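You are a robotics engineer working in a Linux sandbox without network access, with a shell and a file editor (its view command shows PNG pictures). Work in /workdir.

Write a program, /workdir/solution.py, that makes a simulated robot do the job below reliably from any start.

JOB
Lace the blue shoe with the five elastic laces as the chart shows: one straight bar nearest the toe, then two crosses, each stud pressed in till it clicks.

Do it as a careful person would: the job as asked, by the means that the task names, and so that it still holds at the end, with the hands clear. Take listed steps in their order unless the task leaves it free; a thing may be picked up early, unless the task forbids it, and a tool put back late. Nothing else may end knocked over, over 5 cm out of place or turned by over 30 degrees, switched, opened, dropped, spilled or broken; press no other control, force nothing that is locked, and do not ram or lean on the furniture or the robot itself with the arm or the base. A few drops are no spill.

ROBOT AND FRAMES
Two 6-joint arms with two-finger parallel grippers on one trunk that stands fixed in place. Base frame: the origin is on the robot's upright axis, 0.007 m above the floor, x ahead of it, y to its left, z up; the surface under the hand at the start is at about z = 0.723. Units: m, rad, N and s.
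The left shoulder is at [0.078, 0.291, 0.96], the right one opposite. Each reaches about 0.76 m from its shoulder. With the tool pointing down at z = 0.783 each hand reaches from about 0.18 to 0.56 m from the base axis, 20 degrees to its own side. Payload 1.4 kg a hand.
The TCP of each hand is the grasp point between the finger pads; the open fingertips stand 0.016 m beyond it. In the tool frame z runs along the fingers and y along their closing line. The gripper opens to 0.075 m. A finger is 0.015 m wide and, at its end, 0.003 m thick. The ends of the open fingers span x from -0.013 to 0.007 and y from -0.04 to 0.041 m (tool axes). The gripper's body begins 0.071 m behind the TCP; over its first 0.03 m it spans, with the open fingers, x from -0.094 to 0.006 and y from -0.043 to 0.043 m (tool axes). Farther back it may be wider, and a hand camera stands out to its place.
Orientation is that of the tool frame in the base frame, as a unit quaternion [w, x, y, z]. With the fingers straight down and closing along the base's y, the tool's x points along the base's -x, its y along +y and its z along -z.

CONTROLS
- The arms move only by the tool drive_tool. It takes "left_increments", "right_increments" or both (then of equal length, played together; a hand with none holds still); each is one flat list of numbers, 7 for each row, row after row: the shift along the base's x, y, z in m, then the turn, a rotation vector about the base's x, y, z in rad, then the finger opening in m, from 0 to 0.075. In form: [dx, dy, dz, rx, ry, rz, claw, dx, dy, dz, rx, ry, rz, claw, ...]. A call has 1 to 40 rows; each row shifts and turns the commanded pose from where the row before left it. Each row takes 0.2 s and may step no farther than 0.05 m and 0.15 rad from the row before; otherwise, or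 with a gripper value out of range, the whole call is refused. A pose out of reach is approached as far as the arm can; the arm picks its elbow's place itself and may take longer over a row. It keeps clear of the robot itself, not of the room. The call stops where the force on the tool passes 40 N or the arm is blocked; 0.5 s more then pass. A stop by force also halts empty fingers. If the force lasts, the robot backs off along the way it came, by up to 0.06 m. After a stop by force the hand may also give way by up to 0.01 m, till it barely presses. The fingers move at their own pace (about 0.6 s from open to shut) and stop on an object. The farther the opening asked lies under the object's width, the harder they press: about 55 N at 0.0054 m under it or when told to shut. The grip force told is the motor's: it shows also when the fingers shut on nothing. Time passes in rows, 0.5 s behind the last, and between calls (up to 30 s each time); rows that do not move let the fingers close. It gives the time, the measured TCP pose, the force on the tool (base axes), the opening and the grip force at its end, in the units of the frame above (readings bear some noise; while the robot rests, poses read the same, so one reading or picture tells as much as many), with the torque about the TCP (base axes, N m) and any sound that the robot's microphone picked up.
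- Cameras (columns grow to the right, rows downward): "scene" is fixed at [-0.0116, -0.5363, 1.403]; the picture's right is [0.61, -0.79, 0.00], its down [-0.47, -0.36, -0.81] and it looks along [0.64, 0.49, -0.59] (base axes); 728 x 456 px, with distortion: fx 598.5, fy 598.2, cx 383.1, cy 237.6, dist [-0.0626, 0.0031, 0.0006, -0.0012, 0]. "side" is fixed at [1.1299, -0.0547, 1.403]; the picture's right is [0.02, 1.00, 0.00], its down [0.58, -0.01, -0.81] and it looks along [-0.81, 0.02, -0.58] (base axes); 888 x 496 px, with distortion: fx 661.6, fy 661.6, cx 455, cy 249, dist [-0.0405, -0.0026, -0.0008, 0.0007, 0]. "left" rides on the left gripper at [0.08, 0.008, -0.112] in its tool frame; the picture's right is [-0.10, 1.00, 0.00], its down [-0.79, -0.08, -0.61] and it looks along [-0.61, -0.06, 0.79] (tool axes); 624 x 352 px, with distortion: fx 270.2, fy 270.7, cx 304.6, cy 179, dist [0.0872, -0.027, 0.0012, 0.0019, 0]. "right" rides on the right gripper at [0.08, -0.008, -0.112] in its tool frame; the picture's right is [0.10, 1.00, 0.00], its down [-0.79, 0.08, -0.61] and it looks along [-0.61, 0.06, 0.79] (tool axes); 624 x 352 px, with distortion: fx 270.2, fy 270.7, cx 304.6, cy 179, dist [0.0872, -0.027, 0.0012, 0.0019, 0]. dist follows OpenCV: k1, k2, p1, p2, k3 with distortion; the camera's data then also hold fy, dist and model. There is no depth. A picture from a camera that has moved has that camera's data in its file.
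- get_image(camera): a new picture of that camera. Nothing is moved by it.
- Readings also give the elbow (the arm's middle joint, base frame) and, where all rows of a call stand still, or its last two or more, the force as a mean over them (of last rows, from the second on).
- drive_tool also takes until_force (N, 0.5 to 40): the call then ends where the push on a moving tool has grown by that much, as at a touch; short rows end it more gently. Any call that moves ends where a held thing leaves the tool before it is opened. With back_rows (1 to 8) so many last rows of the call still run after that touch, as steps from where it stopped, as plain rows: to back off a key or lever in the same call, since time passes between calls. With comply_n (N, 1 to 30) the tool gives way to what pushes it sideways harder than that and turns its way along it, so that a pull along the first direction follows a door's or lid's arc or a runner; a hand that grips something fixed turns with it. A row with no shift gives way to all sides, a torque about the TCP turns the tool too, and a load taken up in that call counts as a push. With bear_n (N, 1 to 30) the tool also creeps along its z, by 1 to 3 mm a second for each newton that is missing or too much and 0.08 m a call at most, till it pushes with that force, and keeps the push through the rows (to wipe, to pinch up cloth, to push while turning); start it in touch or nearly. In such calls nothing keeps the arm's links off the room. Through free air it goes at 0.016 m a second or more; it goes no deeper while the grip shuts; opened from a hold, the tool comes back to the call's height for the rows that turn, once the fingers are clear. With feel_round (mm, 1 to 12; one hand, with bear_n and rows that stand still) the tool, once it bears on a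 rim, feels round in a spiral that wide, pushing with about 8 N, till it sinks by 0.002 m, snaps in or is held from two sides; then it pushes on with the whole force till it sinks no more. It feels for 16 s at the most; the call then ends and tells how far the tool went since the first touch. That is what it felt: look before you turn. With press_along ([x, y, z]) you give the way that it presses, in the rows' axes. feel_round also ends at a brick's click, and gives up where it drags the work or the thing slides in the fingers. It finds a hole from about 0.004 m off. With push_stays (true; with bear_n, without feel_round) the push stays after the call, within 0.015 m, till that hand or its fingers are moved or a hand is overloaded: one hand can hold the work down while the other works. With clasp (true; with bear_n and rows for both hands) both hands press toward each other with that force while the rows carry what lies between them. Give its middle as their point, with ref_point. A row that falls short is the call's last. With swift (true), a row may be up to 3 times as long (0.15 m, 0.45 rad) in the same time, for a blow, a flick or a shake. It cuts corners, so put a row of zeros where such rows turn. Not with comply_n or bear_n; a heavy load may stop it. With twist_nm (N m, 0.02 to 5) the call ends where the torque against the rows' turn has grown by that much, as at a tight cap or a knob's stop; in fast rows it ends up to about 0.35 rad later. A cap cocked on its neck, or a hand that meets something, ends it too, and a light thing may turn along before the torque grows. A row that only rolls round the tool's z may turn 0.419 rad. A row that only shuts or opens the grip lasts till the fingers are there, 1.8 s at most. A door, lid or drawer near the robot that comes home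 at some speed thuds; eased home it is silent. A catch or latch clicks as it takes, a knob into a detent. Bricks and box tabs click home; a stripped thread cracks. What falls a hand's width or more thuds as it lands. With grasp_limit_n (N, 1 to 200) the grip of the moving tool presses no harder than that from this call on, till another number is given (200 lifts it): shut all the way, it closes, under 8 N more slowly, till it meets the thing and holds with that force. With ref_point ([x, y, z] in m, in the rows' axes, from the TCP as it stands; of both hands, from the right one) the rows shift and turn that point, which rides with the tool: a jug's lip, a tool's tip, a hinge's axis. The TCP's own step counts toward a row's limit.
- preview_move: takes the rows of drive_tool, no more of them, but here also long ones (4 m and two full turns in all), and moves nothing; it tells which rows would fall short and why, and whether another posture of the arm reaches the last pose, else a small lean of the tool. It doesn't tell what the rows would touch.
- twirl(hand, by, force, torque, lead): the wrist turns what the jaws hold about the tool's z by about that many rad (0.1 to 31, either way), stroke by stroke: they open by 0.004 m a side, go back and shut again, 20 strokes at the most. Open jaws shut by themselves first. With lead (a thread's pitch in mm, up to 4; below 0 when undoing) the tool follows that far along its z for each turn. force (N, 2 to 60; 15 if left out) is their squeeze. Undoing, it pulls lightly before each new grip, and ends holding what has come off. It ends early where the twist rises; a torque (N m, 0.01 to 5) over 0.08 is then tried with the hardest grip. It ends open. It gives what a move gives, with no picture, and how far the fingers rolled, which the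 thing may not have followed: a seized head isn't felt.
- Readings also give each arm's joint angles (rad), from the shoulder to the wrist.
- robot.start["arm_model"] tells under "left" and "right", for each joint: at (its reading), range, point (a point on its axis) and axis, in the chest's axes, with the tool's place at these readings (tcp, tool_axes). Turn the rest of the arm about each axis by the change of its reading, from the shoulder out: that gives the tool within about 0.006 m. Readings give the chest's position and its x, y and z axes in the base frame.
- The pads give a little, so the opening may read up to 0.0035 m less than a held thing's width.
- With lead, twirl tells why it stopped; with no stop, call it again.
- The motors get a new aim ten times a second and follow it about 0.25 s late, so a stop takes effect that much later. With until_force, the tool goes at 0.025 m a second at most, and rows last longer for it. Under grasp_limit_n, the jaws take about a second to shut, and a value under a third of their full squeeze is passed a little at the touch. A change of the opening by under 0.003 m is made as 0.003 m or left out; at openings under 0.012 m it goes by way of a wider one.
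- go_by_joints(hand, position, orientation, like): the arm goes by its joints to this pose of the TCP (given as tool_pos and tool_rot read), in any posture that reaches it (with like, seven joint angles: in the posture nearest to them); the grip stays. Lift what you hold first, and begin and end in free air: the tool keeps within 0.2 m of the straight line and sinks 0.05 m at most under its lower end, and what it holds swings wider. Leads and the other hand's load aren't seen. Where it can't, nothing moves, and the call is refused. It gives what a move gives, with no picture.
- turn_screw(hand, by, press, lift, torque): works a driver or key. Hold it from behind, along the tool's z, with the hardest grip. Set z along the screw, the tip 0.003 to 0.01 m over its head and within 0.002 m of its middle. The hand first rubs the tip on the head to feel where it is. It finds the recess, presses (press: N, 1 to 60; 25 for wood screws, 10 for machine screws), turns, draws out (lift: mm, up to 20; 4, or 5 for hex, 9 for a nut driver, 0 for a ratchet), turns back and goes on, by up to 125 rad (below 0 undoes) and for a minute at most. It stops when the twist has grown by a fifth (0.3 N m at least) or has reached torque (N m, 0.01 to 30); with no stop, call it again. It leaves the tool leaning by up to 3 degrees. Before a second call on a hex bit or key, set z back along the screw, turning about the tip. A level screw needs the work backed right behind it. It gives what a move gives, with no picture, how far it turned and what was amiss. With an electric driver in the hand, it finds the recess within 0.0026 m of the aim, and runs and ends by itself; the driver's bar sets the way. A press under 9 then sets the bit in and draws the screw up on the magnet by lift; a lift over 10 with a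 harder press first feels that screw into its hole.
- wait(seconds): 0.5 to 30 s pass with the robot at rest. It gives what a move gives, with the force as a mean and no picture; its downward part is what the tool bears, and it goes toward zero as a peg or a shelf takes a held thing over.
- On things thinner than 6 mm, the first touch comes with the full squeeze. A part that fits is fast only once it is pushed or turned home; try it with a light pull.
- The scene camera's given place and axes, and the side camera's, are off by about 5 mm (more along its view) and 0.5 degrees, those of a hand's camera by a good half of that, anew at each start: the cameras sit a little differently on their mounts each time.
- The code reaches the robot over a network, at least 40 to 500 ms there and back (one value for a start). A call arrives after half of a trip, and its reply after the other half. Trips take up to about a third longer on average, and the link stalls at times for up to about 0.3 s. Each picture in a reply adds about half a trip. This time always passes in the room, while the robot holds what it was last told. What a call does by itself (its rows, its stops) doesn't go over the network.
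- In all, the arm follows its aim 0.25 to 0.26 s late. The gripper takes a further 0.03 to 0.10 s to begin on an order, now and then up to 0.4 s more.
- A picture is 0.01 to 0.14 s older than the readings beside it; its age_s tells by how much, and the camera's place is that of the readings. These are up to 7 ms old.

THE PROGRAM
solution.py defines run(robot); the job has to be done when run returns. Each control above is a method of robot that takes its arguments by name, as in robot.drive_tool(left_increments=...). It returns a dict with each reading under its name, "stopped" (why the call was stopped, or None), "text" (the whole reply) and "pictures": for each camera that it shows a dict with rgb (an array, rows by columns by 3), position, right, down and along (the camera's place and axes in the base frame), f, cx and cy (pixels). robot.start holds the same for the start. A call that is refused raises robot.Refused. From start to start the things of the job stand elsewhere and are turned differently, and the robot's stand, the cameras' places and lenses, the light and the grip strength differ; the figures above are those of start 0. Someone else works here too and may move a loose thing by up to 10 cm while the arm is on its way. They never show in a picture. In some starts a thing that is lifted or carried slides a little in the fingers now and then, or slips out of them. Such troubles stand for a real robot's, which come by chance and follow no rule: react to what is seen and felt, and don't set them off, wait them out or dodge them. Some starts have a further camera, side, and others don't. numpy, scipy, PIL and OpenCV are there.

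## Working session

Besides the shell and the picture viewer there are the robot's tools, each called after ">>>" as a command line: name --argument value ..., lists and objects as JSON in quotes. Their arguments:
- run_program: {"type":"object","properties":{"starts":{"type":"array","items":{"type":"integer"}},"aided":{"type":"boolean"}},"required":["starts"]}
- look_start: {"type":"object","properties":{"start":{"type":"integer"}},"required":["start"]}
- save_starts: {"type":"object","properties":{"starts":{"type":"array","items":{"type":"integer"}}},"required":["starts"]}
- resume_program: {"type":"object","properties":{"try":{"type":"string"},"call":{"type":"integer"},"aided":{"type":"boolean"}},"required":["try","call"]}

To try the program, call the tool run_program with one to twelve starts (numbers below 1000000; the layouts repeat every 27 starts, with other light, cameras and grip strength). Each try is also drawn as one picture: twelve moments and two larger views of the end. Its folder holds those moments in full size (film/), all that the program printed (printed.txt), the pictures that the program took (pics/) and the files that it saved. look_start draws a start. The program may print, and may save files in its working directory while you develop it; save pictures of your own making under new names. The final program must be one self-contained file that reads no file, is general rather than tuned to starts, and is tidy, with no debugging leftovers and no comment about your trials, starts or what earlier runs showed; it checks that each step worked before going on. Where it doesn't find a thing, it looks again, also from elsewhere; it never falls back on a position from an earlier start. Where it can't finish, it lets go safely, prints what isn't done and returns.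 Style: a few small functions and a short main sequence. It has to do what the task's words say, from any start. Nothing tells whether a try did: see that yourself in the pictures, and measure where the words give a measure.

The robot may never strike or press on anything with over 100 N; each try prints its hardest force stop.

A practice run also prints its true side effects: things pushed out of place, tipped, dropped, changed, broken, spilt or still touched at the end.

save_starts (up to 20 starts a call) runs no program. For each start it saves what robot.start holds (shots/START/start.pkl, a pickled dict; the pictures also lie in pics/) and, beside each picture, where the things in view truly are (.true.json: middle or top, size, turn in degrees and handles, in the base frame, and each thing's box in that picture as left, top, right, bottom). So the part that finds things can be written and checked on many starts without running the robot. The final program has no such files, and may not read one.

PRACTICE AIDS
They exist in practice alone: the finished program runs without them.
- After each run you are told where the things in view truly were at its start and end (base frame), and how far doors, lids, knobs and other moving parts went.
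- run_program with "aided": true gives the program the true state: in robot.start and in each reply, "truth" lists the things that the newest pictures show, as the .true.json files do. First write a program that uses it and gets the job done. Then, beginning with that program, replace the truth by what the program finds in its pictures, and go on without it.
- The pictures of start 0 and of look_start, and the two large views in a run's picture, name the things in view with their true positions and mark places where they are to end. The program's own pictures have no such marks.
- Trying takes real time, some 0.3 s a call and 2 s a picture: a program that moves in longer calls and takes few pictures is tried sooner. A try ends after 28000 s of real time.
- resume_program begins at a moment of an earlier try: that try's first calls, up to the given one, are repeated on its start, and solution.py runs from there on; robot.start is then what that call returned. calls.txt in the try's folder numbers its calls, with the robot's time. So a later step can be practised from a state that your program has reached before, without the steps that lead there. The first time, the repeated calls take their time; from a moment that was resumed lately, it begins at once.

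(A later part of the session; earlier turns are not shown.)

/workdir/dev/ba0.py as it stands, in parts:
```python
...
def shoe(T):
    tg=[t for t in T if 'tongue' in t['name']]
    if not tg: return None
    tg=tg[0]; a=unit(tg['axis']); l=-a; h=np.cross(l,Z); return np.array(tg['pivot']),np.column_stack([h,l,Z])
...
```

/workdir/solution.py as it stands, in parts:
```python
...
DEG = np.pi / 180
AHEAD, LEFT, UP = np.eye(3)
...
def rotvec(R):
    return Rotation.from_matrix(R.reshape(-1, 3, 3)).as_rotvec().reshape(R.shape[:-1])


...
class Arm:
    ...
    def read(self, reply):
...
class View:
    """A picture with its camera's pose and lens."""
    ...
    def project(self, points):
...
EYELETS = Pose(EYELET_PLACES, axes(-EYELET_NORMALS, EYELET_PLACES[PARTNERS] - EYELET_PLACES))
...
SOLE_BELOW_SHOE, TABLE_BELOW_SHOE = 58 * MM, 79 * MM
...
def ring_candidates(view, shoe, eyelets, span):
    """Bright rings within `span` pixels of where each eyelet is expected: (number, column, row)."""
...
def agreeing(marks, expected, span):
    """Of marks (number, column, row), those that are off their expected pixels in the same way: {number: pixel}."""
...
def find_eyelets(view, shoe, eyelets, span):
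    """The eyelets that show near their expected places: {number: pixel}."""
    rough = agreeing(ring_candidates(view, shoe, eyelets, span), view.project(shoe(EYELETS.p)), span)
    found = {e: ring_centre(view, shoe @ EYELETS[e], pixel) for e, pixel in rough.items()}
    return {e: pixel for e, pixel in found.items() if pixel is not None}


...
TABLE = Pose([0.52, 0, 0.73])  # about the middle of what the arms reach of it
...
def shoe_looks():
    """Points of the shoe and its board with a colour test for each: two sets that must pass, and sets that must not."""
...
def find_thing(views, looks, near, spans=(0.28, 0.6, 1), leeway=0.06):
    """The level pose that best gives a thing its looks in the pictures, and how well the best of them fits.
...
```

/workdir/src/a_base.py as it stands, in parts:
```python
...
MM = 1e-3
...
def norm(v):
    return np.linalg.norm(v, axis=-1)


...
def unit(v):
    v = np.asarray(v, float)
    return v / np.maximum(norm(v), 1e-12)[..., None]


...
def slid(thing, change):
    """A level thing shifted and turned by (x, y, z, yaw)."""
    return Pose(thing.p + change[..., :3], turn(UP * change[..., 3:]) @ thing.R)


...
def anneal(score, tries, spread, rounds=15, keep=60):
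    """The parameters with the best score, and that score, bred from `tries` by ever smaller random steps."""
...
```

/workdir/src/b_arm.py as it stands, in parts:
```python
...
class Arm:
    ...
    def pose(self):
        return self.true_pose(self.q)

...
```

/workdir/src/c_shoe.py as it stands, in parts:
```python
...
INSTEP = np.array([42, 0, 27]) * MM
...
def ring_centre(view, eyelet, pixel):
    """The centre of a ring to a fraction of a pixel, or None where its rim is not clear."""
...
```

>>> run_program --starts '[30018,30019,30020,30021,30022,30023,30024,30025,30026,30027,30028,30029]' --aided false

```text
start 30018: the program ran to its end; ended at 1655 s after 680 calls; force stops 0; side effects: none; picture: runs/062_start30018/film.png
truly, at the start (base frame, m): orange elastic lace middle [0.588, 0.206, 0.747]; lace stud middle [0.558, 0.213, 0.747], turned -104.0 degrees; lace stud middle [0.618, 0.198, 0.747], turned 76.0 degrees; orange elastic lace middle [0.578, 0.165, 0.747]; lace stud middle [0.548, 0.173, 0.747], turned -104.0 degrees; lace stud middle [0.608, 0.157, 0.747], turned 76.0 degrees; orange elastic lace middle [0.567, 0.124, 0.747]; lace stud middle [0.537, 0.132, 0.747], turned -104.0 degrees; lace stud middle [0.597, 0.117, 0.747], turned 76.0 degrees; orange elastic lace middle [0.557, 0.084, 0.747]; lace stud middle [0.527, 0.091, 0.747], turned -104.0 degrees; lace stud middle [0.587, 0.076, 0.747], turned 76.0 degrees; orange elastic lace middle [0.547, 0.043, 0.747]; lace stud middle [0.516, 0.05, 0.747], turned -104.0 degrees; lace stud middle [0.577, 0.035, 0.747], turned 76.0 degrees; blue shoe tongue middle [0.537, -0.342, 0.831], turned to -6.5 degrees (shut -43.0, open 0.0)
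truly, at the end (base frame, m): orange elastic lace middle [0.519, -0.342, 0.837]; lace stud middle [0.508, -0.365, 0.833], turned -25.0 degrees; lace stud middle [0.523, -0.319, 0.841], turned 153.0 degrees; orange elastic lace middle [0.496, -0.344, 0.823]; lace stud middle [0.493, -0.365, 0.825], turned -6.0 degrees; lace stud middle [0.492, -0.32, 0.825], turned 175.0 degrees; orange elastic lace middle [0.518, -0.342, 0.839]; lace stud middle [0.523, -0.365, 0.842], turned 25.0 degrees; lace stud middle [0.507, -0.32, 0.833], turned -156.0 degrees; orange elastic lace middle [0.545, -0.34, 0.85]; lace stud middle [0.54, -0.365, 0.85], turned -18.0 degrees; lace stud middle [0.556, -0.317, 0.85], turned 146.0 degrees; orange elastic lace middle [0.547, -0.342, 0.851]; lace stud middle [0.556, -0.366, 0.852], turned 24.0 degrees; lace stud middle [0.539, -0.319, 0.849], turned -175.0 degrees; blue shoe tongue middle [0.54, -0.342, 0.831], turned to -6.3 degrees (shut -43.0, open 0.0)
truly, parts that move: blue shoe tongue turns from -43 (shut) to 0 (open) degrees: -6.5 at the start, -6.6 to -6.3 on the way, -6.3 at the end
All ten studs have clicked home.

start 30019: the program ran to its end; ended at 1666 s after 632 calls; force stops 0; side effects: none; picture: runs/062_start30019/film.png
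truly, at the start (base frame, m): orange elastic lace middle [0.602, 0.112, 0.753]; lace stud middle [0.571, 0.111, 0.753], turned -89.0 degrees; lace stud middle [0.633, 0.113, 0.753], turned 91.0 degrees; orange elastic lace middle [0.603, 0.07, 0.753]; lace stud middle [0.572, 0.069, 0.753], turned -89.0 degrees; lace stud middle [0.634, 0.071, 0.753], turned 91.0 degrees; orange elastic lace middle [0.604, 0.028, 0.753]; lace stud middle [0.573, 0.027, 0.753], turned -89.0 degrees; lace stud middle [0.635, 0.029, 0.753], turned 91.0 degrees; orange elastic lace middle [0.605, -0.014, 0.753]; lace stud middle [0.574, -0.015, 0.753], turned -89.0 degrees; lace stud middle [0.636, -0.013, 0.753], turned 91.0 degrees; orange elastic lace middle [0.606, -0.056, 0.753]; lace stud middle [0.575, -0.057, 0.753], turned -89.0 degrees; lace stud middle [0.637, -0.055, 0.753], turned 91.0 degrees; blue shoe tongue middle [0.49, -0.332, 0.837], turned to -6.5 degrees (shut -43.0, open 0.0)
truly, at the end (base frame, m): orange elastic lace middle [0.448, -0.329, 0.828]; lace stud middle [0.444, -0.351, 0.831], turned -2.0 degrees; lace stud middle [0.448, -0.306, 0.831], turned 175.0 degrees; orange elastic lace middle [0.473, -0.332, 0.842]; lace stud middle [0.459, -0.353, 0.839], turned -37.0 degrees; lace stud middle [0.478, -0.309, 0.847], turned 155.0 degrees; orange elastic lace middle [0.472, -0.331, 0.844]; lace stud middle [0.474, -0.354, 0.848], turned 27.0 degrees; lace stud middle [0.463, -0.307, 0.839], turned -162.0 degrees; orange elastic lace middle [0.504, -0.333, 0.86]; lace stud middle [0.491, -0.355, 0.856], turned -31.0 degrees; lace stud middle [0.512, -0.31, 0.857], turned 157.0 degrees; orange elastic lace middle [0.503, -0.333, 0.862]; lace stud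 middle [0.508, -0.359, 0.858], turned -2.0 degrees; lace stud middle [0.494, -0.31, 0.856], turned 179.0 degrees; blue shoe tongue middle [0.493, -0.333, 0.837], turned to -6.6 degrees (shut -43.0, open 0.0)
truly, parts that move: blue shoe tongue turns from -43 (shut) to 0 (open) degrees: -6.5 at the start, -6.6 to -6.3 on the way, -6.6 at the end
All ten studs have clicked home.

start 30020: the program ran to its end; ended at 1778 s after 642 calls; force stops 0; side effects: none; picture: runs/062_start30020/film.png
truly, at the start (base frame, m): orange elastic lace middle [0.59, 0.114, 0.751]; lace stud middle [0.559, 0.113, 0.751], turned -87.0 degrees; lace stud middle [0.621, 0.116, 0.751], turned 93.0 degrees; orange elastic lace middle [0.592, 0.072, 0.751]; lace stud middle [0.561, 0.071, 0.751], turned -87.0 degrees; lace stud middle [0.623, 0.074, 0.751], turned 93.0 degrees; orange elastic lace middle [0.594, 0.03, 0.751]; lace stud middle [0.563, 0.029, 0.751], turned -87.0 degrees; lace stud middle [0.625, 0.032, 0.751], turned 93.0 degrees; orange elastic lace middle [0.596, -0.012, 0.751]; lace stud middle [0.565, -0.013, 0.751], turned -87.0 degrees; lace stud middle [0.627, -0.01, 0.751], turned 93.0 degrees; orange elastic lace middle [0.598, -0.054, 0.751]; lace stud middle [0.567, -0.055, 0.751], turned -87.0 degrees; lace stud middle [0.629, -0.052, 0.751], turned 93.0 degrees; blue shoe tongue middle [0.527, -0.347, 0.835], turned to -6.5 degrees (shut -43.0, open 0.0)
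truly, at the end (base frame, m): orange elastic lace middle [0.487, -0.346, 0.829]; lace stud middle [0.481, -0.369, 0.83], turned -10.0 degrees; lace stud middle [0.483, -0.324, 0.829], turned 177.0 degrees; orange elastic lace middle [0.507, -0.347, 0.84]; lace stud middle [0.496, -0.37, 0.838], turned -26.0 degrees; lace stud middle [0.513, -0.325, 0.846], turned 150.0 degrees; orange elastic lace middle [0.508, -0.347, 0.843]; lace stud middle [0.511, -0.37, 0.846], turned 20.0 degrees; lace stud middle [0.498, -0.324, 0.837], turned -159.0 degrees; orange elastic lace middle [0.537, -0.348, 0.855]; lace stud middle [0.527, -0.371, 0.854], turned -29.0 degrees; lace stud middle [0.546, -0.324, 0.855], turned 144.0 degrees; orange elastic lace middle [0.536, -0.35, 0.856]; lace stud middle [0.544, -0.373, 0.856], turned 27.0 degrees; lace stud middle [0.529, -0.325, 0.854], turned 173.0 degrees; blue shoe tongue middle [0.529, -0.348, 0.835], turned to -6.5 degrees (shut -43.0, open 0.0)
truly, parts that move: blue shoe tongue turns from -43 (shut) to 0 (open) degrees: -6.5 at the start, -6.6 to -6.5 on the way, -6.5 at the end
All ten studs have clicked home.

start 30021: the program ran to its end; ended at 1811 s after 656 calls; force stops 0; side effects: none; picture: runs/062_start30021/film.png
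truly, at the start (base frame, m): orange elastic lace middle [0.546, 0.135, 0.752]; lace stud middle [0.516, 0.132, 0.752], turned -85.0 degrees; lace stud middle [0.577, 0.138, 0.752], turned 95.0 degrees; orange elastic lace middle [0.55, 0.093, 0.752]; lace stud middle [0.52, 0.09, 0.752], turned -85.0 degrees; lace stud middle [0.581, 0.096, 0.752], turned 95.0 degrees; orange elastic lace middle [0.554, 0.052, 0.752]; lace stud middle [0.524, 0.049, 0.752], turned -85.0 degrees; lace stud middle [0.585, 0.054, 0.752], turned 95.0 degrees; orange elastic lace middle [0.558, 0.01, 0.752]; lace stud middle [0.528, 0.007, 0.752], turned -85.0 degrees; lace stud middle [0.589, 0.013, 0.752], turned 95.0 degrees; orange elastic lace middle [0.562, -0.032, 0.752]; lace stud middle [0.532, -0.035, 0.752], turned -85.0 degrees; lace stud middle [0.593, -0.029, 0.752], turned 95.0 degrees; lace holder middle [0.554, 0.052, 0.742], turned -85.0 degrees
truly, at the end (base frame, m): orange elastic lace middle [0.498, -0.275, 0.829]; lace stud middle [0.496, -0.297, 0.83], turned 3.0 degrees; lace stud middle [0.494, -0.252, 0.83], turned -176.0 degrees; orange elastic lace middle [0.521, -0.273, 0.841]; lace stud middle [0.511, -0.296, 0.838], turned -22.0 degrees; lace stud middle [0.524, -0.25, 0.847], turned 156.0 degrees; orange elastic lace middle [0.521, -0.273, 0.843]; lace stud middle [0.527, -0.296, 0.847], turned 10.0 degrees; lace stud middle [0.509, -0.251, 0.838], turned -153.0 degrees; orange elastic lace middle [0.553, -0.271, 0.86]; lace stud middle [0.543, -0.295, 0.855], turned -32.0 degrees; lace stud middle [0.557, -0.246, 0.856], turned 163.0 degrees; orange elastic lace middle [0.552, -0.271, 0.861]; lace stud middle [0.56, -0.296, 0.857], turned 8.0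 degrees; lace stud middle [0.54, -0.249, 0.855], turned -172.0 degrees; blue shoe tongue middle [0.542, -0.272, 0.836], turned to -6.6 degrees (shut -43.0, open 0.0)
truly, parts that move: blue shoe tongue turns from -43 (shut) to 0 (open) degrees: -6.5 at the start, -6.6 to -6.5 on the way, -6.6 at the end
All ten studs have clicked home.

start 30022: the program ran to its end; ended at 1563 s after 608 calls; force stops 0; side effects: none; picture: runs/062_start30022/film.png
truly, at the start (base frame, m): orange elastic lace middle [0.56, 0.129, 0.752]; lace stud middle [0.529, 0.126, 0.752], turned -85.0 degrees; lace stud middle [0.591, 0.131, 0.752], turned 95.0 degrees; orange elastic lace middle [0.564, 0.087, 0.752]; lace stud middle [0.533, 0.084, 0.752], turned -85.0 degrees; lace stud middle [0.595, 0.089, 0.752], turned 95.0 degrees; orange elastic lace middle [0.567, 0.045, 0.752]; lace stud middle [0.536, 0.042, 0.752], turned -85.0 degrees; lace stud middle [0.598, 0.047, 0.752], turned 95.0 degrees; orange elastic lace middle [0.571, 0.003, 0.752]; lace stud middle [0.54, 0.0, 0.752], turned -85.0 degrees; lace stud middle [0.602, 0.006, 0.752], turned 95.0 degrees; orange elastic lace middle [0.574, -0.039, 0.752]; lace stud middle [0.543, -0.041, 0.752], turned -85.0 degrees; lace stud middle [0.605, -0.036, 0.752], turned 95.0 degrees; lace holder middle [0.567, 0.045, 0.742], turned -85.0 degrees
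truly, at the end (base frame, m): orange elastic lace middle [0.495, -0.328, 0.829]; lace stud middle [0.491, -0.35, 0.83], turned -14.0 degrees; lace stud middle [0.492, -0.305, 0.83], turned 176.0 degrees; orange elastic lace middle [0.516, -0.328, 0.84]; lace stud middle [0.506, -0.351, 0.839], turned -26.0 degrees; lace stud middle [0.522, -0.306, 0.847], turned 152.0 degrees; orange elastic lace middle [0.517, -0.329, 0.841]; lace stud middle [0.521, -0.351, 0.847], turned 31.0 degrees; lace stud middle [0.507, -0.305, 0.838], turned -158.0 degrees; orange elastic lace middle [0.548, -0.328, 0.86]; lace stud middle [0.537, -0.352, 0.855], turned -18.0 degrees; lace stud middle [0.555, -0.305, 0.856], turned 161.0 degrees; orange elastic lace middle [0.549, -0.33, 0.862]; lace stud middle [0.554, -0.354, 0.857], turned -21.0 degrees; lace stud middle [0.538, -0.306, 0.855], turned -178.0 degrees; blue shoe tongue middle [0.538, -0.329, 0.837], turned to -6.2 degrees (shut -43.0, open 0.0)
truly, parts that move: blue shoe tongue turns from -43 (shut) to 0 (open) degrees: -6.5 at the start, -6.6 to -6.1 on the way, -6.2 at the end
Taking a new grip: the peg keeps missing its eyelet.
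All ten studs have clicked home.

start 30023: the program ran to its end; ended at 1429 s after 608 calls; force stops 0; side effects: none; picture: runs/062_start30023/film.png
truly, at the start (base frame, m): orange elastic lace middle [0.639, 0.11, 0.742]; lace stud middle [0.611, 0.121, 0.742], turned -112.0 degrees; lace stud middle [0.668, 0.098, 0.742], turned 68.0 degrees; orange elastic lace middle [0.624, 0.071, 0.742]; lace stud middle [0.595, 0.082, 0.742], turned -112.0 degrees; lace stud middle [0.653, 0.059, 0.742], turned 68.0 degrees; orange elastic lace middle [0.608, 0.032, 0.742]; lace stud middle [0.579, 0.043, 0.742], turned -112.0 degrees; lace stud middle [0.637, 0.02, 0.742], turned 68.0 degrees; orange elastic lace middle [0.593, -0.007, 0.742]; lace stud middle [0.564, 0.004, 0.742], turned -112.0 degrees; lace stud middle [0.622, -0.019, 0.742], turned 68.0 degrees; orange elastic lace middle [0.577, -0.046, 0.742]; lace stud middle [0.548, -0.035, 0.742], turned -112.0 degrees; lace stud middle [0.606, -0.058, 0.742], turned 68.0 degrees; blue shoe tongue middle [0.444, -0.406, 0.826], turned to -6.5 degrees (shut -43.0, open 0.0)
truly, at the end (base frame, m): orange elastic lace middle [0.427, -0.401, 0.831]; lace stud middle [0.41, -0.42, 0.828], turned -41.0 degrees; lace stud middle [0.438, -0.381, 0.836], turned 139.0 degrees; orange elastic lace middle [0.407, -0.395, 0.819]; lace stud middle [0.395, -0.415, 0.82], turned -22.0 degrees; lace stud middle [0.409, -0.372, 0.82], turned 165.0 degrees; orange elastic lace middle [0.427, -0.401, 0.833]; lace stud middle [0.424, -0.424, 0.836], turned 18.0 degrees; lace stud middle [0.423, -0.376, 0.828], turned -174.0 degrees; orange elastic lace middle [0.457, -0.41, 0.848]; lace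 stud middle [0.439, -0.429, 0.844], turned -47.0 degrees; lace stud middle [0.47, -0.389, 0.845], turned 139.0 degrees; orange elastic lace middle [0.456, -0.411, 0.85]; lace stud middle [0.456, -0.436, 0.847], turned 4.0 degrees; lace stud middle [0.453, -0.386, 0.844], turned 168.0 degrees; blue shoe tongue middle [0.447, -0.408, 0.825], turned to -6.7 degrees (shut -43.0, open 0.0)
truly, parts that move: blue shoe tongue turns from -43 (shut) to 0 (open) degrees: -6.5 at the start, -6.7 to -6.5 on the way, -6.7 at the end
Taking a new grip: the peg keeps missing its eyelet.
All ten studs have clicked home.

start 30024: the program ran to its end; ended at 1564 s after 597 calls; force stops 0; side effects: none; picture: runs/062_start30024/film.png
truly, at the start (base frame, m): orange elastic lace middle [0.536, 0.136, 0.747]; lace stud middle [0.506, 0.136, 0.747], turned -90.0 degrees; lace stud middle [0.567, 0.136, 0.747], turned 90.0 degrees; orange elastic lace middle [0.537, 0.094, 0.747]; lace stud middle [0.506, 0.094, 0.747], turned -90.0 degrees; lace stud middle [0.568, 0.094, 0.747], turned 90.0 degrees; orange elastic lace middle [0.537, 0.052, 0.747]; lace stud middle [0.506, 0.052, 0.747], turned -90.0 degrees; lace stud middle [0.568, 0.052, 0.747], turned 90.0 degrees; orange elastic lace middle [0.537, 0.01, 0.747]; lace stud middle [0.506, 0.01, 0.747], turned -90.0 degrees; lace stud middle [0.568, 0.01, 0.747], turned 90.0 degrees; orange elastic lace middle [0.537, -0.032, 0.747]; lace stud middle [0.506, -0.032, 0.747], turned -90.0 degrees; lace stud middle [0.568, -0.032, 0.747], turned 90.0 degrees; blue shoe tongue middle [0.508, -0.295, 0.831], turned to -6.5 degrees (shut -43.0, open 0.0)
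truly, at the end (base frame, m): orange elastic lace middle [0.469, -0.294, 0.824]; lace stud middle [0.464, -0.317, 0.825], turned 2.0 degrees; lace stud middle [0.464, -0.272, 0.825], turned -180.0 degrees; orange elastic lace middle [0.49, -0.294, 0.837]; lace stud middle [0.479, -0.317, 0.833], turned -23.0 degrees; lace stud middle [0.494, -0.272, 0.841], turned 156.0 degrees; orange elastic lace middle [0.489, -0.294, 0.839]; lace stud middle [0.494, -0.318, 0.842], turned 35.0 degrees; lace stud middle [0.479, -0.271, 0.833], turned -157.0 degrees; orange elastic lace middle [0.52, -0.294, 0.852]; lace stud middle [0.51, -0.317, 0.85], turned -20.0 degrees; lace stud middle [0.527, -0.27, 0.851], turned 156.0 degrees; orange elastic lace middle [0.519, -0.295, 0.854]; lace stud middle [0.527, -0.319, 0.852], turned 5.0 degrees; lace stud middle [0.51, -0.271, 0.85], turned -177.0 degrees; blue shoe tongue middle [0.511, -0.295, 0.831], turned to -6.4 degrees (shut -43.0, open 0.0)
truly, parts that move: blue shoe tongue turns from -43 (shut) to 0 (open) degrees: -6.5 at the start, -6.5 to -6.4 on the way, -6.4 at the end
All ten studs have clicked home.

start 30025: the program ran to its end; ended at 1643 s after 659 calls; force stops 0; side effects: none; picture: runs/062_start30025/film.png
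truly, at the start (base frame, m): orange elastic lace middle [0.642, 0.134, 0.748]; lace stud middle [0.613, 0.146, 0.748], turned -112.0 degrees; lace stud middle [0.671, 0.122, 0.748], turned 68.0 degrees; orange elastic lace middle [0.626, 0.095, 0.748]; lace stud middle [0.597, 0.107, 0.748], turned -112.0 degrees; lace stud middle [0.655, 0.084, 0.748], turned 68.0 degrees; orange elastic lace middle [0.61, 0.056, 0.748]; lace stud middle [0.582, 0.068, 0.748], turned -112.0 degrees; lace stud middle [0.639, 0.045, 0.748], turned 68.0 degrees; orange elastic lace middle [0.594, 0.017, 0.748]; lace stud middle [0.566, 0.029, 0.748], turned -112.0 degrees; lace stud middle [0.623, 0.006, 0.748], turned 68.0 degrees; orange elastic lace middle [0.579, -0.021, 0.748]; lace stud middle [0.55, -0.01, 0.748], turned -112.0 degrees; lace stud middle [0.607, -0.033, 0.748], turned 68.0 degrees; blue shoe tongue middle [0.504, -0.329, 0.832], turned to -6.5 degrees (shut -43.0, open 0.0)
truly, at the end (base frame, m): orange elastic lace middle [0.519, -0.328, 0.855]; lace stud middle [0.505, -0.35, 0.85], turned -36.0 degrees; lace stud middle [0.527, -0.304, 0.852], turned 158.0 degrees; orange elastic lace middle [0.488, -0.325, 0.839]; lace stud middle [0.474, -0.346, 0.835], turned -33.0 degrees; lace stud middle [0.494, -0.302, 0.843], turned 152.0 degrees; orange elastic lace middle [0.467, -0.322, 0.825]; lace stud middle [0.459, -0.344, 0.826], turned -8.0 degrees; lace stud middle [0.464, -0.3, 0.826], turned 177.0 degrees; orange elastic lace middle [0.488, -0.324, 0.84]; lace stud middle [0.489, -0.348, 0.843], turned 8.0 degrees; lace stud middle [0.479, -0.301, 0.834], turned -165.0 degrees; orange elastic lace middle [0.516, -0.329, 0.856]; lace stud middle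 [0.521, -0.354, 0.852], turned 14.0 degrees; lace stud middle [0.51, -0.304, 0.851], turned 178.0 degrees; blue shoe tongue middle [0.508, -0.327, 0.832], turned to -6.5 degrees (shut -43.0, open 0.0)
truly, parts that move: blue shoe tongue turns from -43 (shut) to 0 (open) degrees: -6.5 at the start, -6.5 to -6.5 on the way, -6.5 at the end
All ten studs have clicked home.

start 30026: the program ran to its end; ended at 2092 s after 846 calls; force stops 0; side effects: none; picture: runs/062_start30026/film.png
truly, at the start (base frame, m): orange elastic lace middle [0.664, 0.247, 0.752]; lace stud middle [0.637, 0.263, 0.752], turned -121.0 degrees; lace stud middle [0.69, 0.231, 0.752], turned 59.0 degrees; orange elastic lace middle [0.642, 0.211, 0.752]; lace stud middle [0.616, 0.227, 0.752], turned -121.0 degrees; lace stud middle [0.669, 0.195, 0.752], turned 59.0 degrees; orange elastic lace middle [0.621, 0.175, 0.752]; lace stud middle [0.594, 0.191, 0.752], turned -121.0 degrees; lace stud middle [0.647, 0.159, 0.752], turned 59.0 degrees; orange elastic lace middle [0.599, 0.139, 0.752]; lace stud middle [0.573, 0.155, 0.752], turned -121.0 degrees; lace stud middle [0.626, 0.123, 0.752], turned 59.0 degrees; orange elastic lace middle [0.578, 0.103, 0.752]; lace stud middle [0.551, 0.118, 0.752], turned -121.0 degrees; lace stud middle [0.604, 0.087, 0.752], turned 59.0 degrees; blue shoe tongue middle [0.481, -0.193, 0.836], turned to -6.5 degrees (shut -43.0, open 0.0)
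truly, at the end (base frame, m): orange elastic lace middle [0.482, -0.198, 0.862]; lace stud middle [0.49, -0.222, 0.856], turned 11.0 degrees; lace stud middle [0.485, -0.172, 0.855], turned 170.0 degrees; orange elastic lace middle [0.485, -0.193, 0.855]; lace stud middle [0.502, -0.174, 0.856], turned 131.0 degrees; lace stud middle [0.474, -0.216, 0.855], turned -38.0 degrees; orange elastic lace middle [0.461, -0.19, 0.843]; lace stud middle [0.458, -0.212, 0.846], turned -6.0 degrees; lace stud middle [0.455, -0.164, 0.838], turned -170.0 degrees; orange elastic lace middle [0.434, -0.183, 0.827]; lace stud middle [0.429, -0.204, 0.83], turned -12.0 degrees; lace stud middle [0.44, -0.161, 0.83], turned 167.0 degrees; orange elastic lace middle [0.459, -0.189, 0.84]; lace stud middle [0.443, -0.208, 0.838], turned -44.0 degrees; lace stud middle [0.47, -0.168, 0.846], turned 139.0 degrees; blue shoe tongue middle [0.48, -0.194, 0.836], turned to -6.5 degrees (shut -43.0, open 0.0)
truly, parts that move: blue shoe tongue turns from -43 (shut) to 0 (open) degrees: -6.5 at the start, -6.6 to -6.4 on the way, -6.5 at the end
Taking a new grip: the right hand cannot reach there.
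Trying again: the loose stud cannot be made out.
Trying again: the loose stud cannot be made out.
Taking a new grip: the stud cannot be brought to its eyelet in this grip.
All ten studs have clicked home.

start 30027: the program ran to its end; ended at 1489 s after 623 calls; force stops 0; side effects: none; picture: runs/062_start30027/film.png
truly, at the start (base frame, m): orange elastic lace middle [0.633, 0.019, 0.741]; lace stud middle [0.603, 0.025, 0.741], turned -100.0 degrees; lace stud middle [0.664, 0.014, 0.741], turned 80.0 degrees; orange elastic lace middle [0.626, -0.022, 0.741]; lace stud middle [0.595, -0.017, 0.741], turned -100.0 degrees; lace stud middle [0.656, -0.028, 0.741], turned 80.0 degrees; orange elastic lace middle [0.618, -0.063, 0.741]; lace stud middle [0.588, -0.058, 0.741], turned -100.0 degrees; lace stud middle [0.649, -0.069, 0.741], turned 80.0 degrees; orange elastic lace middle [0.611, -0.105, 0.741]; lace stud middle [0.58, -0.099, 0.741], turned -100.0 degrees; lace stud middle [0.641, -0.11, 0.741], turned 80.0 degrees; orange elastic lace middle [0.603, -0.146, 0.741]; lace stud middle [0.573, -0.141, 0.741], turned -100.0 degrees; lace stud middle [0.634, -0.152, 0.741], turned 80.0 degrees; blue shoe tongue middle [0.456, -0.383, 0.825], turned to -6.5 degrees (shut -43.0, open 0.0)
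truly, at the end (base frame, m): orange elastic lace middle [0.416, -0.375, 0.817]; lace stud middle [0.408, -0.394, 0.819], turned -3.0 degrees; lace stud middle [0.419, -0.35, 0.819], turned 168.0 degrees; orange elastic lace middle [0.438, -0.378, 0.829]; lace stud middle [0.423, -0.398, 0.827], turned -34.0 degrees; lace stud middle [0.448, -0.357, 0.835], turned 142.0 degrees; orange elastic lace middle [0.439, -0.38, 0.831]; lace stud middle [0.437, -0.402, 0.836], turned -7.0 degrees; lace stud middle [0.433, -0.354, 0.827], turned -170.0 degrees; orange elastic lace middle [0.47, -0.386, 0.848]; lace stud middle [0.453, -0.405, 0.843], turned -42.0 degrees; lace stud middle [0.481, -0.364, 0.845], turned 148.0 degrees; orange elastic lace middle [0.468, -0.385, 0.85]; lace stud middle [0.469, -0.411, 0.846], turned 13.0 degrees; lace stud middle [0.464, -0.361, 0.844], turned 171.0 degrees; blue shoe tongue middle [0.459, -0.384, 0.825], turned to -6.5 degrees (shut -43.0, open 0.0)
truly, parts that move: blue shoe tongue turns from -43 (shut) to 0 (open) degrees: -6.5 at the start, -6.6 to -6.4 on the way, -6.5 at the end
All ten studs have clicked home.

start 30028: the program ran to its end; ended at 196 s after 83 calls; force stops 0; side effects: none; picture: runs/062_start30028/film.png
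truly, at the start (base frame, m): orange elastic lace middle [0.565, 0.062, 0.756]; lace stud middle [0.534, 0.061, 0.756], turned -89.0 degrees; lace stud middle [0.596, 0.062, 0.756], turned 91.0 degrees; orange elastic lace middle [0.566, 0.02, 0.756]; lace stud middle [0.535, 0.019, 0.756], turned -89.0 degrees; lace stud middle [0.597, 0.02, 0.756], turned 91.0 degrees; orange elastic lace middle [0.567, -0.022, 0.756]; lace stud middle [0.536, -0.023, 0.756], turned -89.0 degrees; lace stud middle [0.598, -0.022, 0.756], turned 91.0 degrees; orange elastic lace middle [0.568, -0.064, 0.756]; lace stud middle [0.537, -0.065, 0.756], turned -89.0 degrees; lace stud middle [0.599, -0.064, 0.756], turned 91.0 degrees; orange elastic lace middle [0.569, -0.106, 0.756]; lace stud middle [0.538, -0.107, 0.756], turned -89.0 degrees; lace stud middle [0.6, -0.106, 0.756], turned 91.0 degrees; blue shoe tongue middle [0.413, -0.471, 0.84], turned to -6.5 degrees (shut -43.0, open 0.0)
truly, at the end (base frame, m): orange elastic lace middle [0.565, 0.062, 0.756]; lace stud middle [0.534, 0.061, 0.756], turned -89.0 degrees; lace stud middle [0.596, 0.062, 0.756], turned 91.0 degrees; orange elastic lace middle [0.566, 0.02, 0.756]; lace stud middle [0.535, 0.019, 0.756], turned -89.0 degrees; lace stud middle [0.597, 0.02, 0.756], turned 91.0 degrees; orange elastic lace middle [0.567, -0.022, 0.756]; lace stud middle [0.536, -0.023, 0.756], turned -89.0 degrees; lace stud middle [0.598, -0.022, 0.756], turned 91.0 degrees; orange elastic lace middle [0.568, -0.064, 0.756]; lace stud middle [0.537, -0.065, 0.756], turned -89.0 degrees; lace stud middle [0.599, -0.064, 0.756], turned 91.0 degrees; orange elastic lace middle [0.569, -0.106, 0.756]; lace stud middle [0.538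, -0.107, 0.756], turned -89.0 degrees; lace stud middle [0.6, -0.106, 0.756], turned 91.0 degrees; blue shoe tongue middle [0.413, -0.471, 0.84], turned to -6.5 degrees (shut -43.0, open 0.0)
truly, parts that move: blue shoe tongue turns from -43 (shut) to 0 (open) degrees: -6.5 at the start, -6.5 to -6.5 on the way, -6.5 at the end
Not done: 10 of the 10 studs are not in the shoe, because the eyelets cannot be made out.

start 30029: the program ran to its end; ended at 1419 s after 586 calls; force stops 0; side effects: none; picture: runs/062_start30029/film.png
truly, at the start (base frame, m): orange elastic lace middle [0.529, 0.217, 0.739]; lace stud middle [0.501, 0.204, 0.739], turned -65.0 degrees; lace stud middle [0.557, 0.231, 0.739], turned 115.0 degrees; orange elastic lace middle [0.547, 0.179, 0.739]; lace stud middle [0.519, 0.166, 0.739], turned -65.0 degrees; lace stud middle [0.575, 0.193, 0.739], turned 115.0 degrees; orange elastic lace middle [0.565, 0.142, 0.739]; lace stud middle [0.537, 0.128, 0.739], turned -65.0 degrees; lace stud middle [0.593, 0.155, 0.739], turned 115.0 degrees; orange elastic lace middle [0.583, 0.104, 0.739]; lace stud middle [0.555, 0.09, 0.739], turned -65.0 degrees; lace stud middle [0.611, 0.117, 0.739], turned 115.0 degrees; orange elastic lace middle [0.601, 0.066, 0.739]; lace stud middle [0.574, 0.052, 0.739], turned -65.0 degrees; lace stud middle [0.629, 0.079, 0.739], turned 115.0 degrees; blue shoe tongue middle [0.545, -0.333, 0.823], turned to -6.5 degrees (shut -43.0, open 0.0)
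truly, at the end (base frame, m): orange elastic lace middle [0.502, -0.326, 0.814]; lace stud middle [0.497, -0.347, 0.817], turned -11.0 degrees; lace stud middle [0.506, -0.302, 0.817], turned 172.0 degrees; orange elastic lace middle [0.525, -0.328, 0.827]; lace stud middle [0.512, -0.35, 0.825], turned -25.0 degrees; lace stud middle [0.536, -0.308, 0.834], turned 147.0 degrees; orange elastic lace middle [0.529, -0.329, 0.831]; lace stud middle [0.527, -0.353, 0.834], turned 1.0 degrees; lace stud middle [0.521, -0.305, 0.825], turned -167.0 degrees; orange elastic lace middle [0.555, -0.333, 0.843]; lace stud middle [0.543, -0.356, 0.842], turned -29.0 degrees; lace stud middle [0.568, -0.312, 0.843], turned 152.0 degrees; orange elastic lace middle [0.554, -0.336, 0.844]; lace stud middle [0.56, -0.361, 0.844], turned 23.0 degrees; lace stud middle [0.552, -0.311, 0.842], turned 176.0 degrees; blue shoe tongue middle [0.548, -0.334, 0.823], turned to -6.1 degrees (shut -43.0, open 0.0)
truly, parts that move: blue shoe tongue turns from -43 (shut) to 0 (open) degrees: -6.5 at the start, -6.6 to -6.1 on the way, -6.1 at the end
All ten studs have clicked home.
```

```bash
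cd /workdir && ls runs/062_start30028/pics | grep png | tr '\n' ' '; cat > dev/m2.py <<'E'
import sys,glob,cv2,numpy as np
d=sys.argv[1]; a,b=int(sys.argv[2]),int(sys.argv[3])
F=sorted(glob.glob(d+'/pics/*_right.png'),key=lambda f:int(f.split('/')[-1].split('_')[0]))[a:b]
T=[]
for f in F:
    t=cv2.resize(cv2.imread(f),None,fx=.6,fy=.6,interpolation=cv2.INTER_AREA); cv2.putText(t,f.split('/')[-1],(2,14),0,.5,(255,255,255),1); T.append(t)
while len(T)%3: T.append(0*T[0])
cv2.imwrite('/workdir/v/a.jpg',np.vstack([np.hstack(T[i:i+3]) for i in range(0,len(T),3)]))
E
python dev/m2.py runs/062_start30028 0 12; cat dev/mk.sh; cat dev/long.py | head -30
```

```text
000_left.png 000_right.png 000_scene.png 000_side.png 002_left.png 005_right.png 010_left.png 013_left.png 014_scene.png 016_left.png 019_left.png 021_left.png 024_left.png 030_right.png 033_right.png 035_right.png 038_right.png 040_right.png 043_right.png 045_right.png 048_right.png 050_right.png 053_right.png 055_right.png 058_right.png 060_right.png 063_right.png 065_right.png 068_right.png 070_right.png 073_right.png 075_right.png 077_right.png 080_right.png 082_right.png 085_right.png 087_right.png 090_right.png #!/bin/bash
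cd /workdir; cat src/*.py "$@" dev/hooks.py > solution.py; python -c "import ast;ast.parse(open('solution.py').read())"


MAX_TROUBLES, MAX_REGRIPS = 16, 12
```

View /workdir/v/a.jpg

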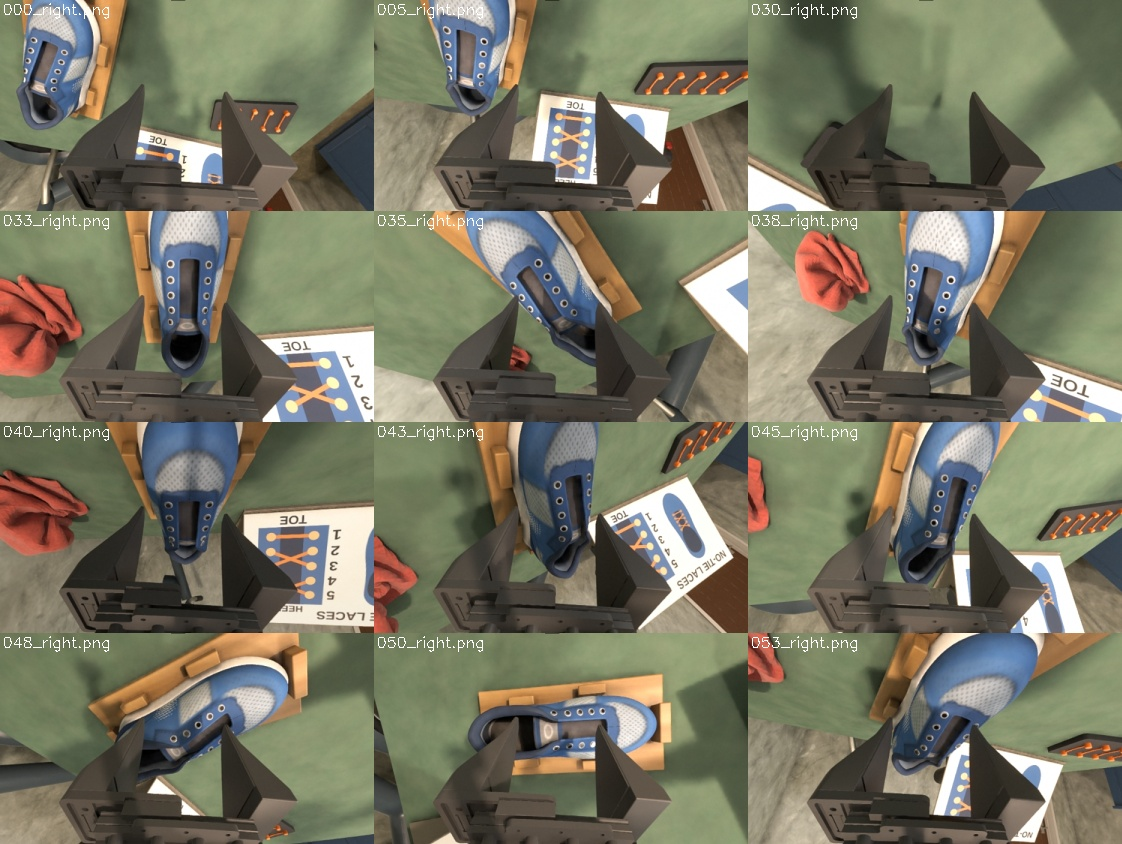

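```bash
cd /workdir && cmp solution.py bak/final_061.py && cat runs/062_start30028/pics/033_right.json | head -c 900; echo; cat > dev/rp.py <<'E'
import sys,json,glob,numpy as np,cv2
exec(''.join(open(f).read() for f in sorted(glob.glob('/workdir/src/*.py'))))
def load(f):
    j=json.load(open(f[:-4]+'.json')); j['rgb']=cv2.imread(f)[...,::-1].copy(); return View(j)
def pics(d,cam='*'):
    return sorted(glob.glob(f'{d}/pics/*_{cam}.png'),key=lambda f:int(f.split('/')[-1].split('_')[0]))
def rough(d):
    F=pics(d); n=sum('/000_' in f for f in F)+2
    return find_thing([load(f) for f in F[:n]],shoe_looks(),TABLE+TABLE_BELOW_SHOE*UP)
if __name__=='__main__':
    d=sys.argv[1]; shoe,m=rough(d); print(shoe.p,rotvec(shoe.R)/DEG,m)
    for f in pics(d,'right')[3:15]:
        v=load(f); c=ring_candidates(v,shoe,range(10),60); ex=v.project(shoe(EYELETS.p)); r=agreeing(c,ex,60); fo=find_eyelets(v,shoe,range(10),60)
        print(f[-13:],len(c),sorted(r),np.mean([r[e]-ex[e] for e in r],0).round(),sorted(fo))
E
python dev/rp.py runs/062_start30028
```

```text
{"position": [0.2969, -0.4481, 1.0089], "right": [0.3005, 0.9529, 0.0416], "down": [0.707, -0.2519, 0.6609], "along": [0.6402, -0.1692, -0.7494], "f": 270.2, "cx": 304.6, "cy": 179.0, "fy": 270.7, "dist": [0.0872, -0.027, 0.0012, 0.0019, 0], "model": "radial", "age_s": 0.141}
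[ 0.38895131 -0.46860535  0.78981759] [  0.           0.         -24.97446275] 1.1564043
033_right.png 26 [1, 2, 3, 5, 6, 7, 8] [15. 14.] [1, 2, 3, 5, 6, 7, 8]
035_right.png 28 [0, 1, 6, 7] [11. 32.] [0, 6, 7]
038_right.png 45 [0, 1, 5, 6, 7] [-12.  44.] [0, 5, 6]
040_right.png 38 [0, 1, 2, 3, 4, 5, 6, 7, 8] [13. 40.] [0, 1, 2, 3, 5, 6, 7, 8]
043_right.png 23 [0, 1, 2, 7, 8] [40. 40.] [0, 1, 2]
045_right.png 27 [0, 1, 2, 3, 4] [30. 15.] [0, 1, 2, 3, 4]
048_right.png 24 [0, 1, 2, 3, 4] [37. 20.] [0, 1, 2, 3, 4]
050_right.png 34 [3, 5, 6, 8, 9] [26. 13.] [3, 6, 8, 9]
053_right.png 26 [0, 1, 2, 3, 4, 5] [ 9. 46.] [0, 1, 2, 3]
055_right.png 36 [0, 1, 6, 7] [10. 37.] [0, 1, 6, 7]
058_right.png 23 [4, 8, 9] [-17.  25.] []
060_right.png 31 [7, 8, 9] [ 56. -25.] []
```

```bash
cd /workdir && nproc && cat > dev/rp2.py <<'E'
exec(open('/workdir/dev/rp.py').read().split("if __name__")[0])
import pickle
from multiprocessing import Pool
def match(view, shoe):
    rings=[ring_centre(view, shoe @ EYELETS[e], np.array(p)) for e,*p in ring_candidates(view, shoe, range(10), 60)]
    tree=cKDTree([p for p in rings if p is not None]+[(-99,-99)])
    def score(x): return (1/(1+(tree.query(view.project(slid(shoe,x)(EYELETS.p)))[0]/3)**2)).sum(-1)
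    x,s=anneal(score,np.random.default_rng(0).normal(0,[.02,.02,.02,.1],(20000,4)),[.003,.003,.003,.03])
    return slid(shoe,x),s,x
def one(d):
    shoe,m=rough(d)
    for f in pics(d,'right')[2:]:
        v=load(f)
        if norm(v.pose.p-shoe(INSTEP))<.26 and unit(shoe(INSTEP)-v.pose.p)@v.pose.z>.97: break
    s2,s,x=match(v,shoe); fo=find_eyelets(v,shoe,range(10),60)
    print(d[-14:],f[-13:-10],'%.2f'%m,'corr',(x[:3]/MM).round(),'%.0f'%(x[3]/DEG),'%.1f'%s,'old',len(fo),{0,4}<={e%5 for e in fo},'new',len(find_eyelets(v,s2,range(10),22)),flush=True)
    return d,f,(shoe.p,shoe.R),(s2.p,s2.R)
if __name__=='__main__':
    d='runs/062_start30028'; shoe,_=rough(d)
    print([int(1000*norm(load(f).pose.p-shoe(INSTEP))) for f in pics(d,'right')[3:]])
    D=sorted(sum((glob.glob(f'runs/{r}_*') for r in ('058','059','061','062')),[]))
    pickle.dump([one(d) for d in D],open('/tmp/first.pkl','wb'))
E
timeout 570 python dev/rp2.py
```

```text
2
[235, 234, 235, 235, 236, 236, 233, 237, 235, 235, 236, 234, 234, 234, 235, 234, 236, 234, 234, 236, 236, 235, 237, 234]
058_start20001 035 1.54 corr [30.  3. 14.] -5 7.2 old 8 True new 8
058_start20002 032 1.57 corr [-1. -0.  0.] 1 10.0 old 9 True new 9
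058_start20003 032 1.93 corr [1. 3. 2.] 0 9.9 old 10 True new 9
058_start20004 034 1.50 corr [-9. -6. 23.] 1 9.9 old 7 False new 10
058_start20005 034 1.54 corr [ 8. -1. 16.] 1 9.8 old 10 True new 10
058_start20006 032 1.46 corr [ 9. -0. 10.] -0 9.9 old 10 True new 10
058_start20007 032 1.74 corr [-8. -2.  2.] -0 9.8 old 10 True new 10
058_start20008 032 1.45 corr [ 5.  3. 11.] -3 9.9 old 8 False new 8
058_start20009 032 1.34 corr [ 8. -3. 21.] -1 9.9 old 8 False new 9
058_start20010 033 1.53 corr [ 2. -9.  9.] 1 9.9 old 9 True new 9
058_start20011 034 1.37 corr [ -5. -11.  17.] 3 10.0 old 8 False new 10
058_start20012 032 1.81 corr [-3. -5. 11.] -3 10.0 old 9 True new 9
059_start20013 032 1.44 corr [-10.  -6.  16.] 1 8.8 old 7 False new 9
059_start20014 032 1.15 corr [-5.  0. -5.] -2 9.7 old 10 True new 9
059_start20015 034 1.58 corr [11.  3. -0.] -1 10.0 old 10 True new 10
059_start20016 032 1.44 corr [-18.   3.  13.] -1 9.9 old 8 False new 9
059_start20017 032 1.88 corr [2. 2. 5.] 1 9.8 old 8 False new 9
059_start20018 032 1.79 corr [-17.  -7.  30.] -1 8.7 old 7 False new 9
059_start20019 032 1.36 corr [-3. -7. 14.] -0 9.0 old 10 True new 9
059_start20020 033 1.61 corr [-2. -3. 13.] -2 10.0 old 10 True new 10
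059_start20021 033 1.51 corr [-0. -3. 19.] 2 9.9 old 9 True new 10
059_start20022 032 1.40 corr [ 2. -7. 13.] 5 9.8 old 10 True new 9
059_start20023 033 1.56 corr [ 4. -3. 11.] -2 9.9 old 9 True new 10
059_start20025 032 1.46 corr [ 5. -7. 11.] -4 10.0 old 10 True new 10
061_start30003 032 1.80 corr [-9. -6. 27.] -0 8.9 old 7 False new 10
061_start30007 032 1.91 corr [-20.   5.  23.] 3 9.6 old 8 False new 9
061_start30008 032 1.48 corr [-14.  -7.  34.] 1 8.6 old 8 False new 9
061_start30009 032 1.69 corr [ -1.  -0. -11.] 6 9.8 old 10 True new 10
061_start30010 033 1.64 corr [-6. -2. 15.] -2 10.0 old 9 True new 10
061_start30011 032 1.46 corr [-5.  0.  2.] 4 9.8 old 10 True new 10
061_start30012 033 1.17 corr [10. -9.  5.] 1 9.0 old 9 True new 9
061_start30013 033 1.60 corr [ 3. -2. 13.] -1 9.9 old 9 True new 9
061_start30014 035 1.59 corr [10. -0.  9.] 1 9.8 old 9 True new 9
061_start30015 037 1.37 corr [ 5. -4.  9.] 0 9.9 old 9 True new 9
061_start30016 033 1.39 corr [-3. -5. 12.] 0 9.0 old 9 True new 9
061_start30017 032 1.52 corr [ 8. -4. 14.] -2 9.9 old 9 True new 9
062_start30018 032 1.74 corr [-16.  -3.  13.] -5 8.8 old 7 False new 9
062_start30019 033 1.48 corr [ 3.  2. 14.] -1 10.0 old 9 True new 9
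062_start30020 034 1.87 corr [-0.  5. 11.] -2 9.9 old 9 True new 10
062_start30021 034 1.46 corr [ 1. -6. 17.] -1 9.8 old 8 False new 10
062_start30022 032 1.86 corr [ 3.  2. 23.] 2 9.8 old 9 True new 9
062_start30023 032 1.14 corr [-9.  4.  3.] 0 9.9 old 9 True new 10
062_start30024 032 1.43 corr [-8. -1.  5.] -1 9.9 old 9 True new 9
062_start30025 032 1.35 corr [11. -7. 14.] -2 10.0 old 10 True new 10
062_start30026 035 1.47 corr [  3.  -2. -10.] -2 10.0 old 10 True new 10
062_start30027 032 1.44 corr [-8. -5. 18.] 2 9.9 old 10 True new 10
062_start30028 033 1.16 corr [-23.  15.  28.] 5 7.0 old 7 False new 10
062_start30029 032 1.52 corr [ 2.  7. -4.] 0 10.0 old 10 True new 10
```

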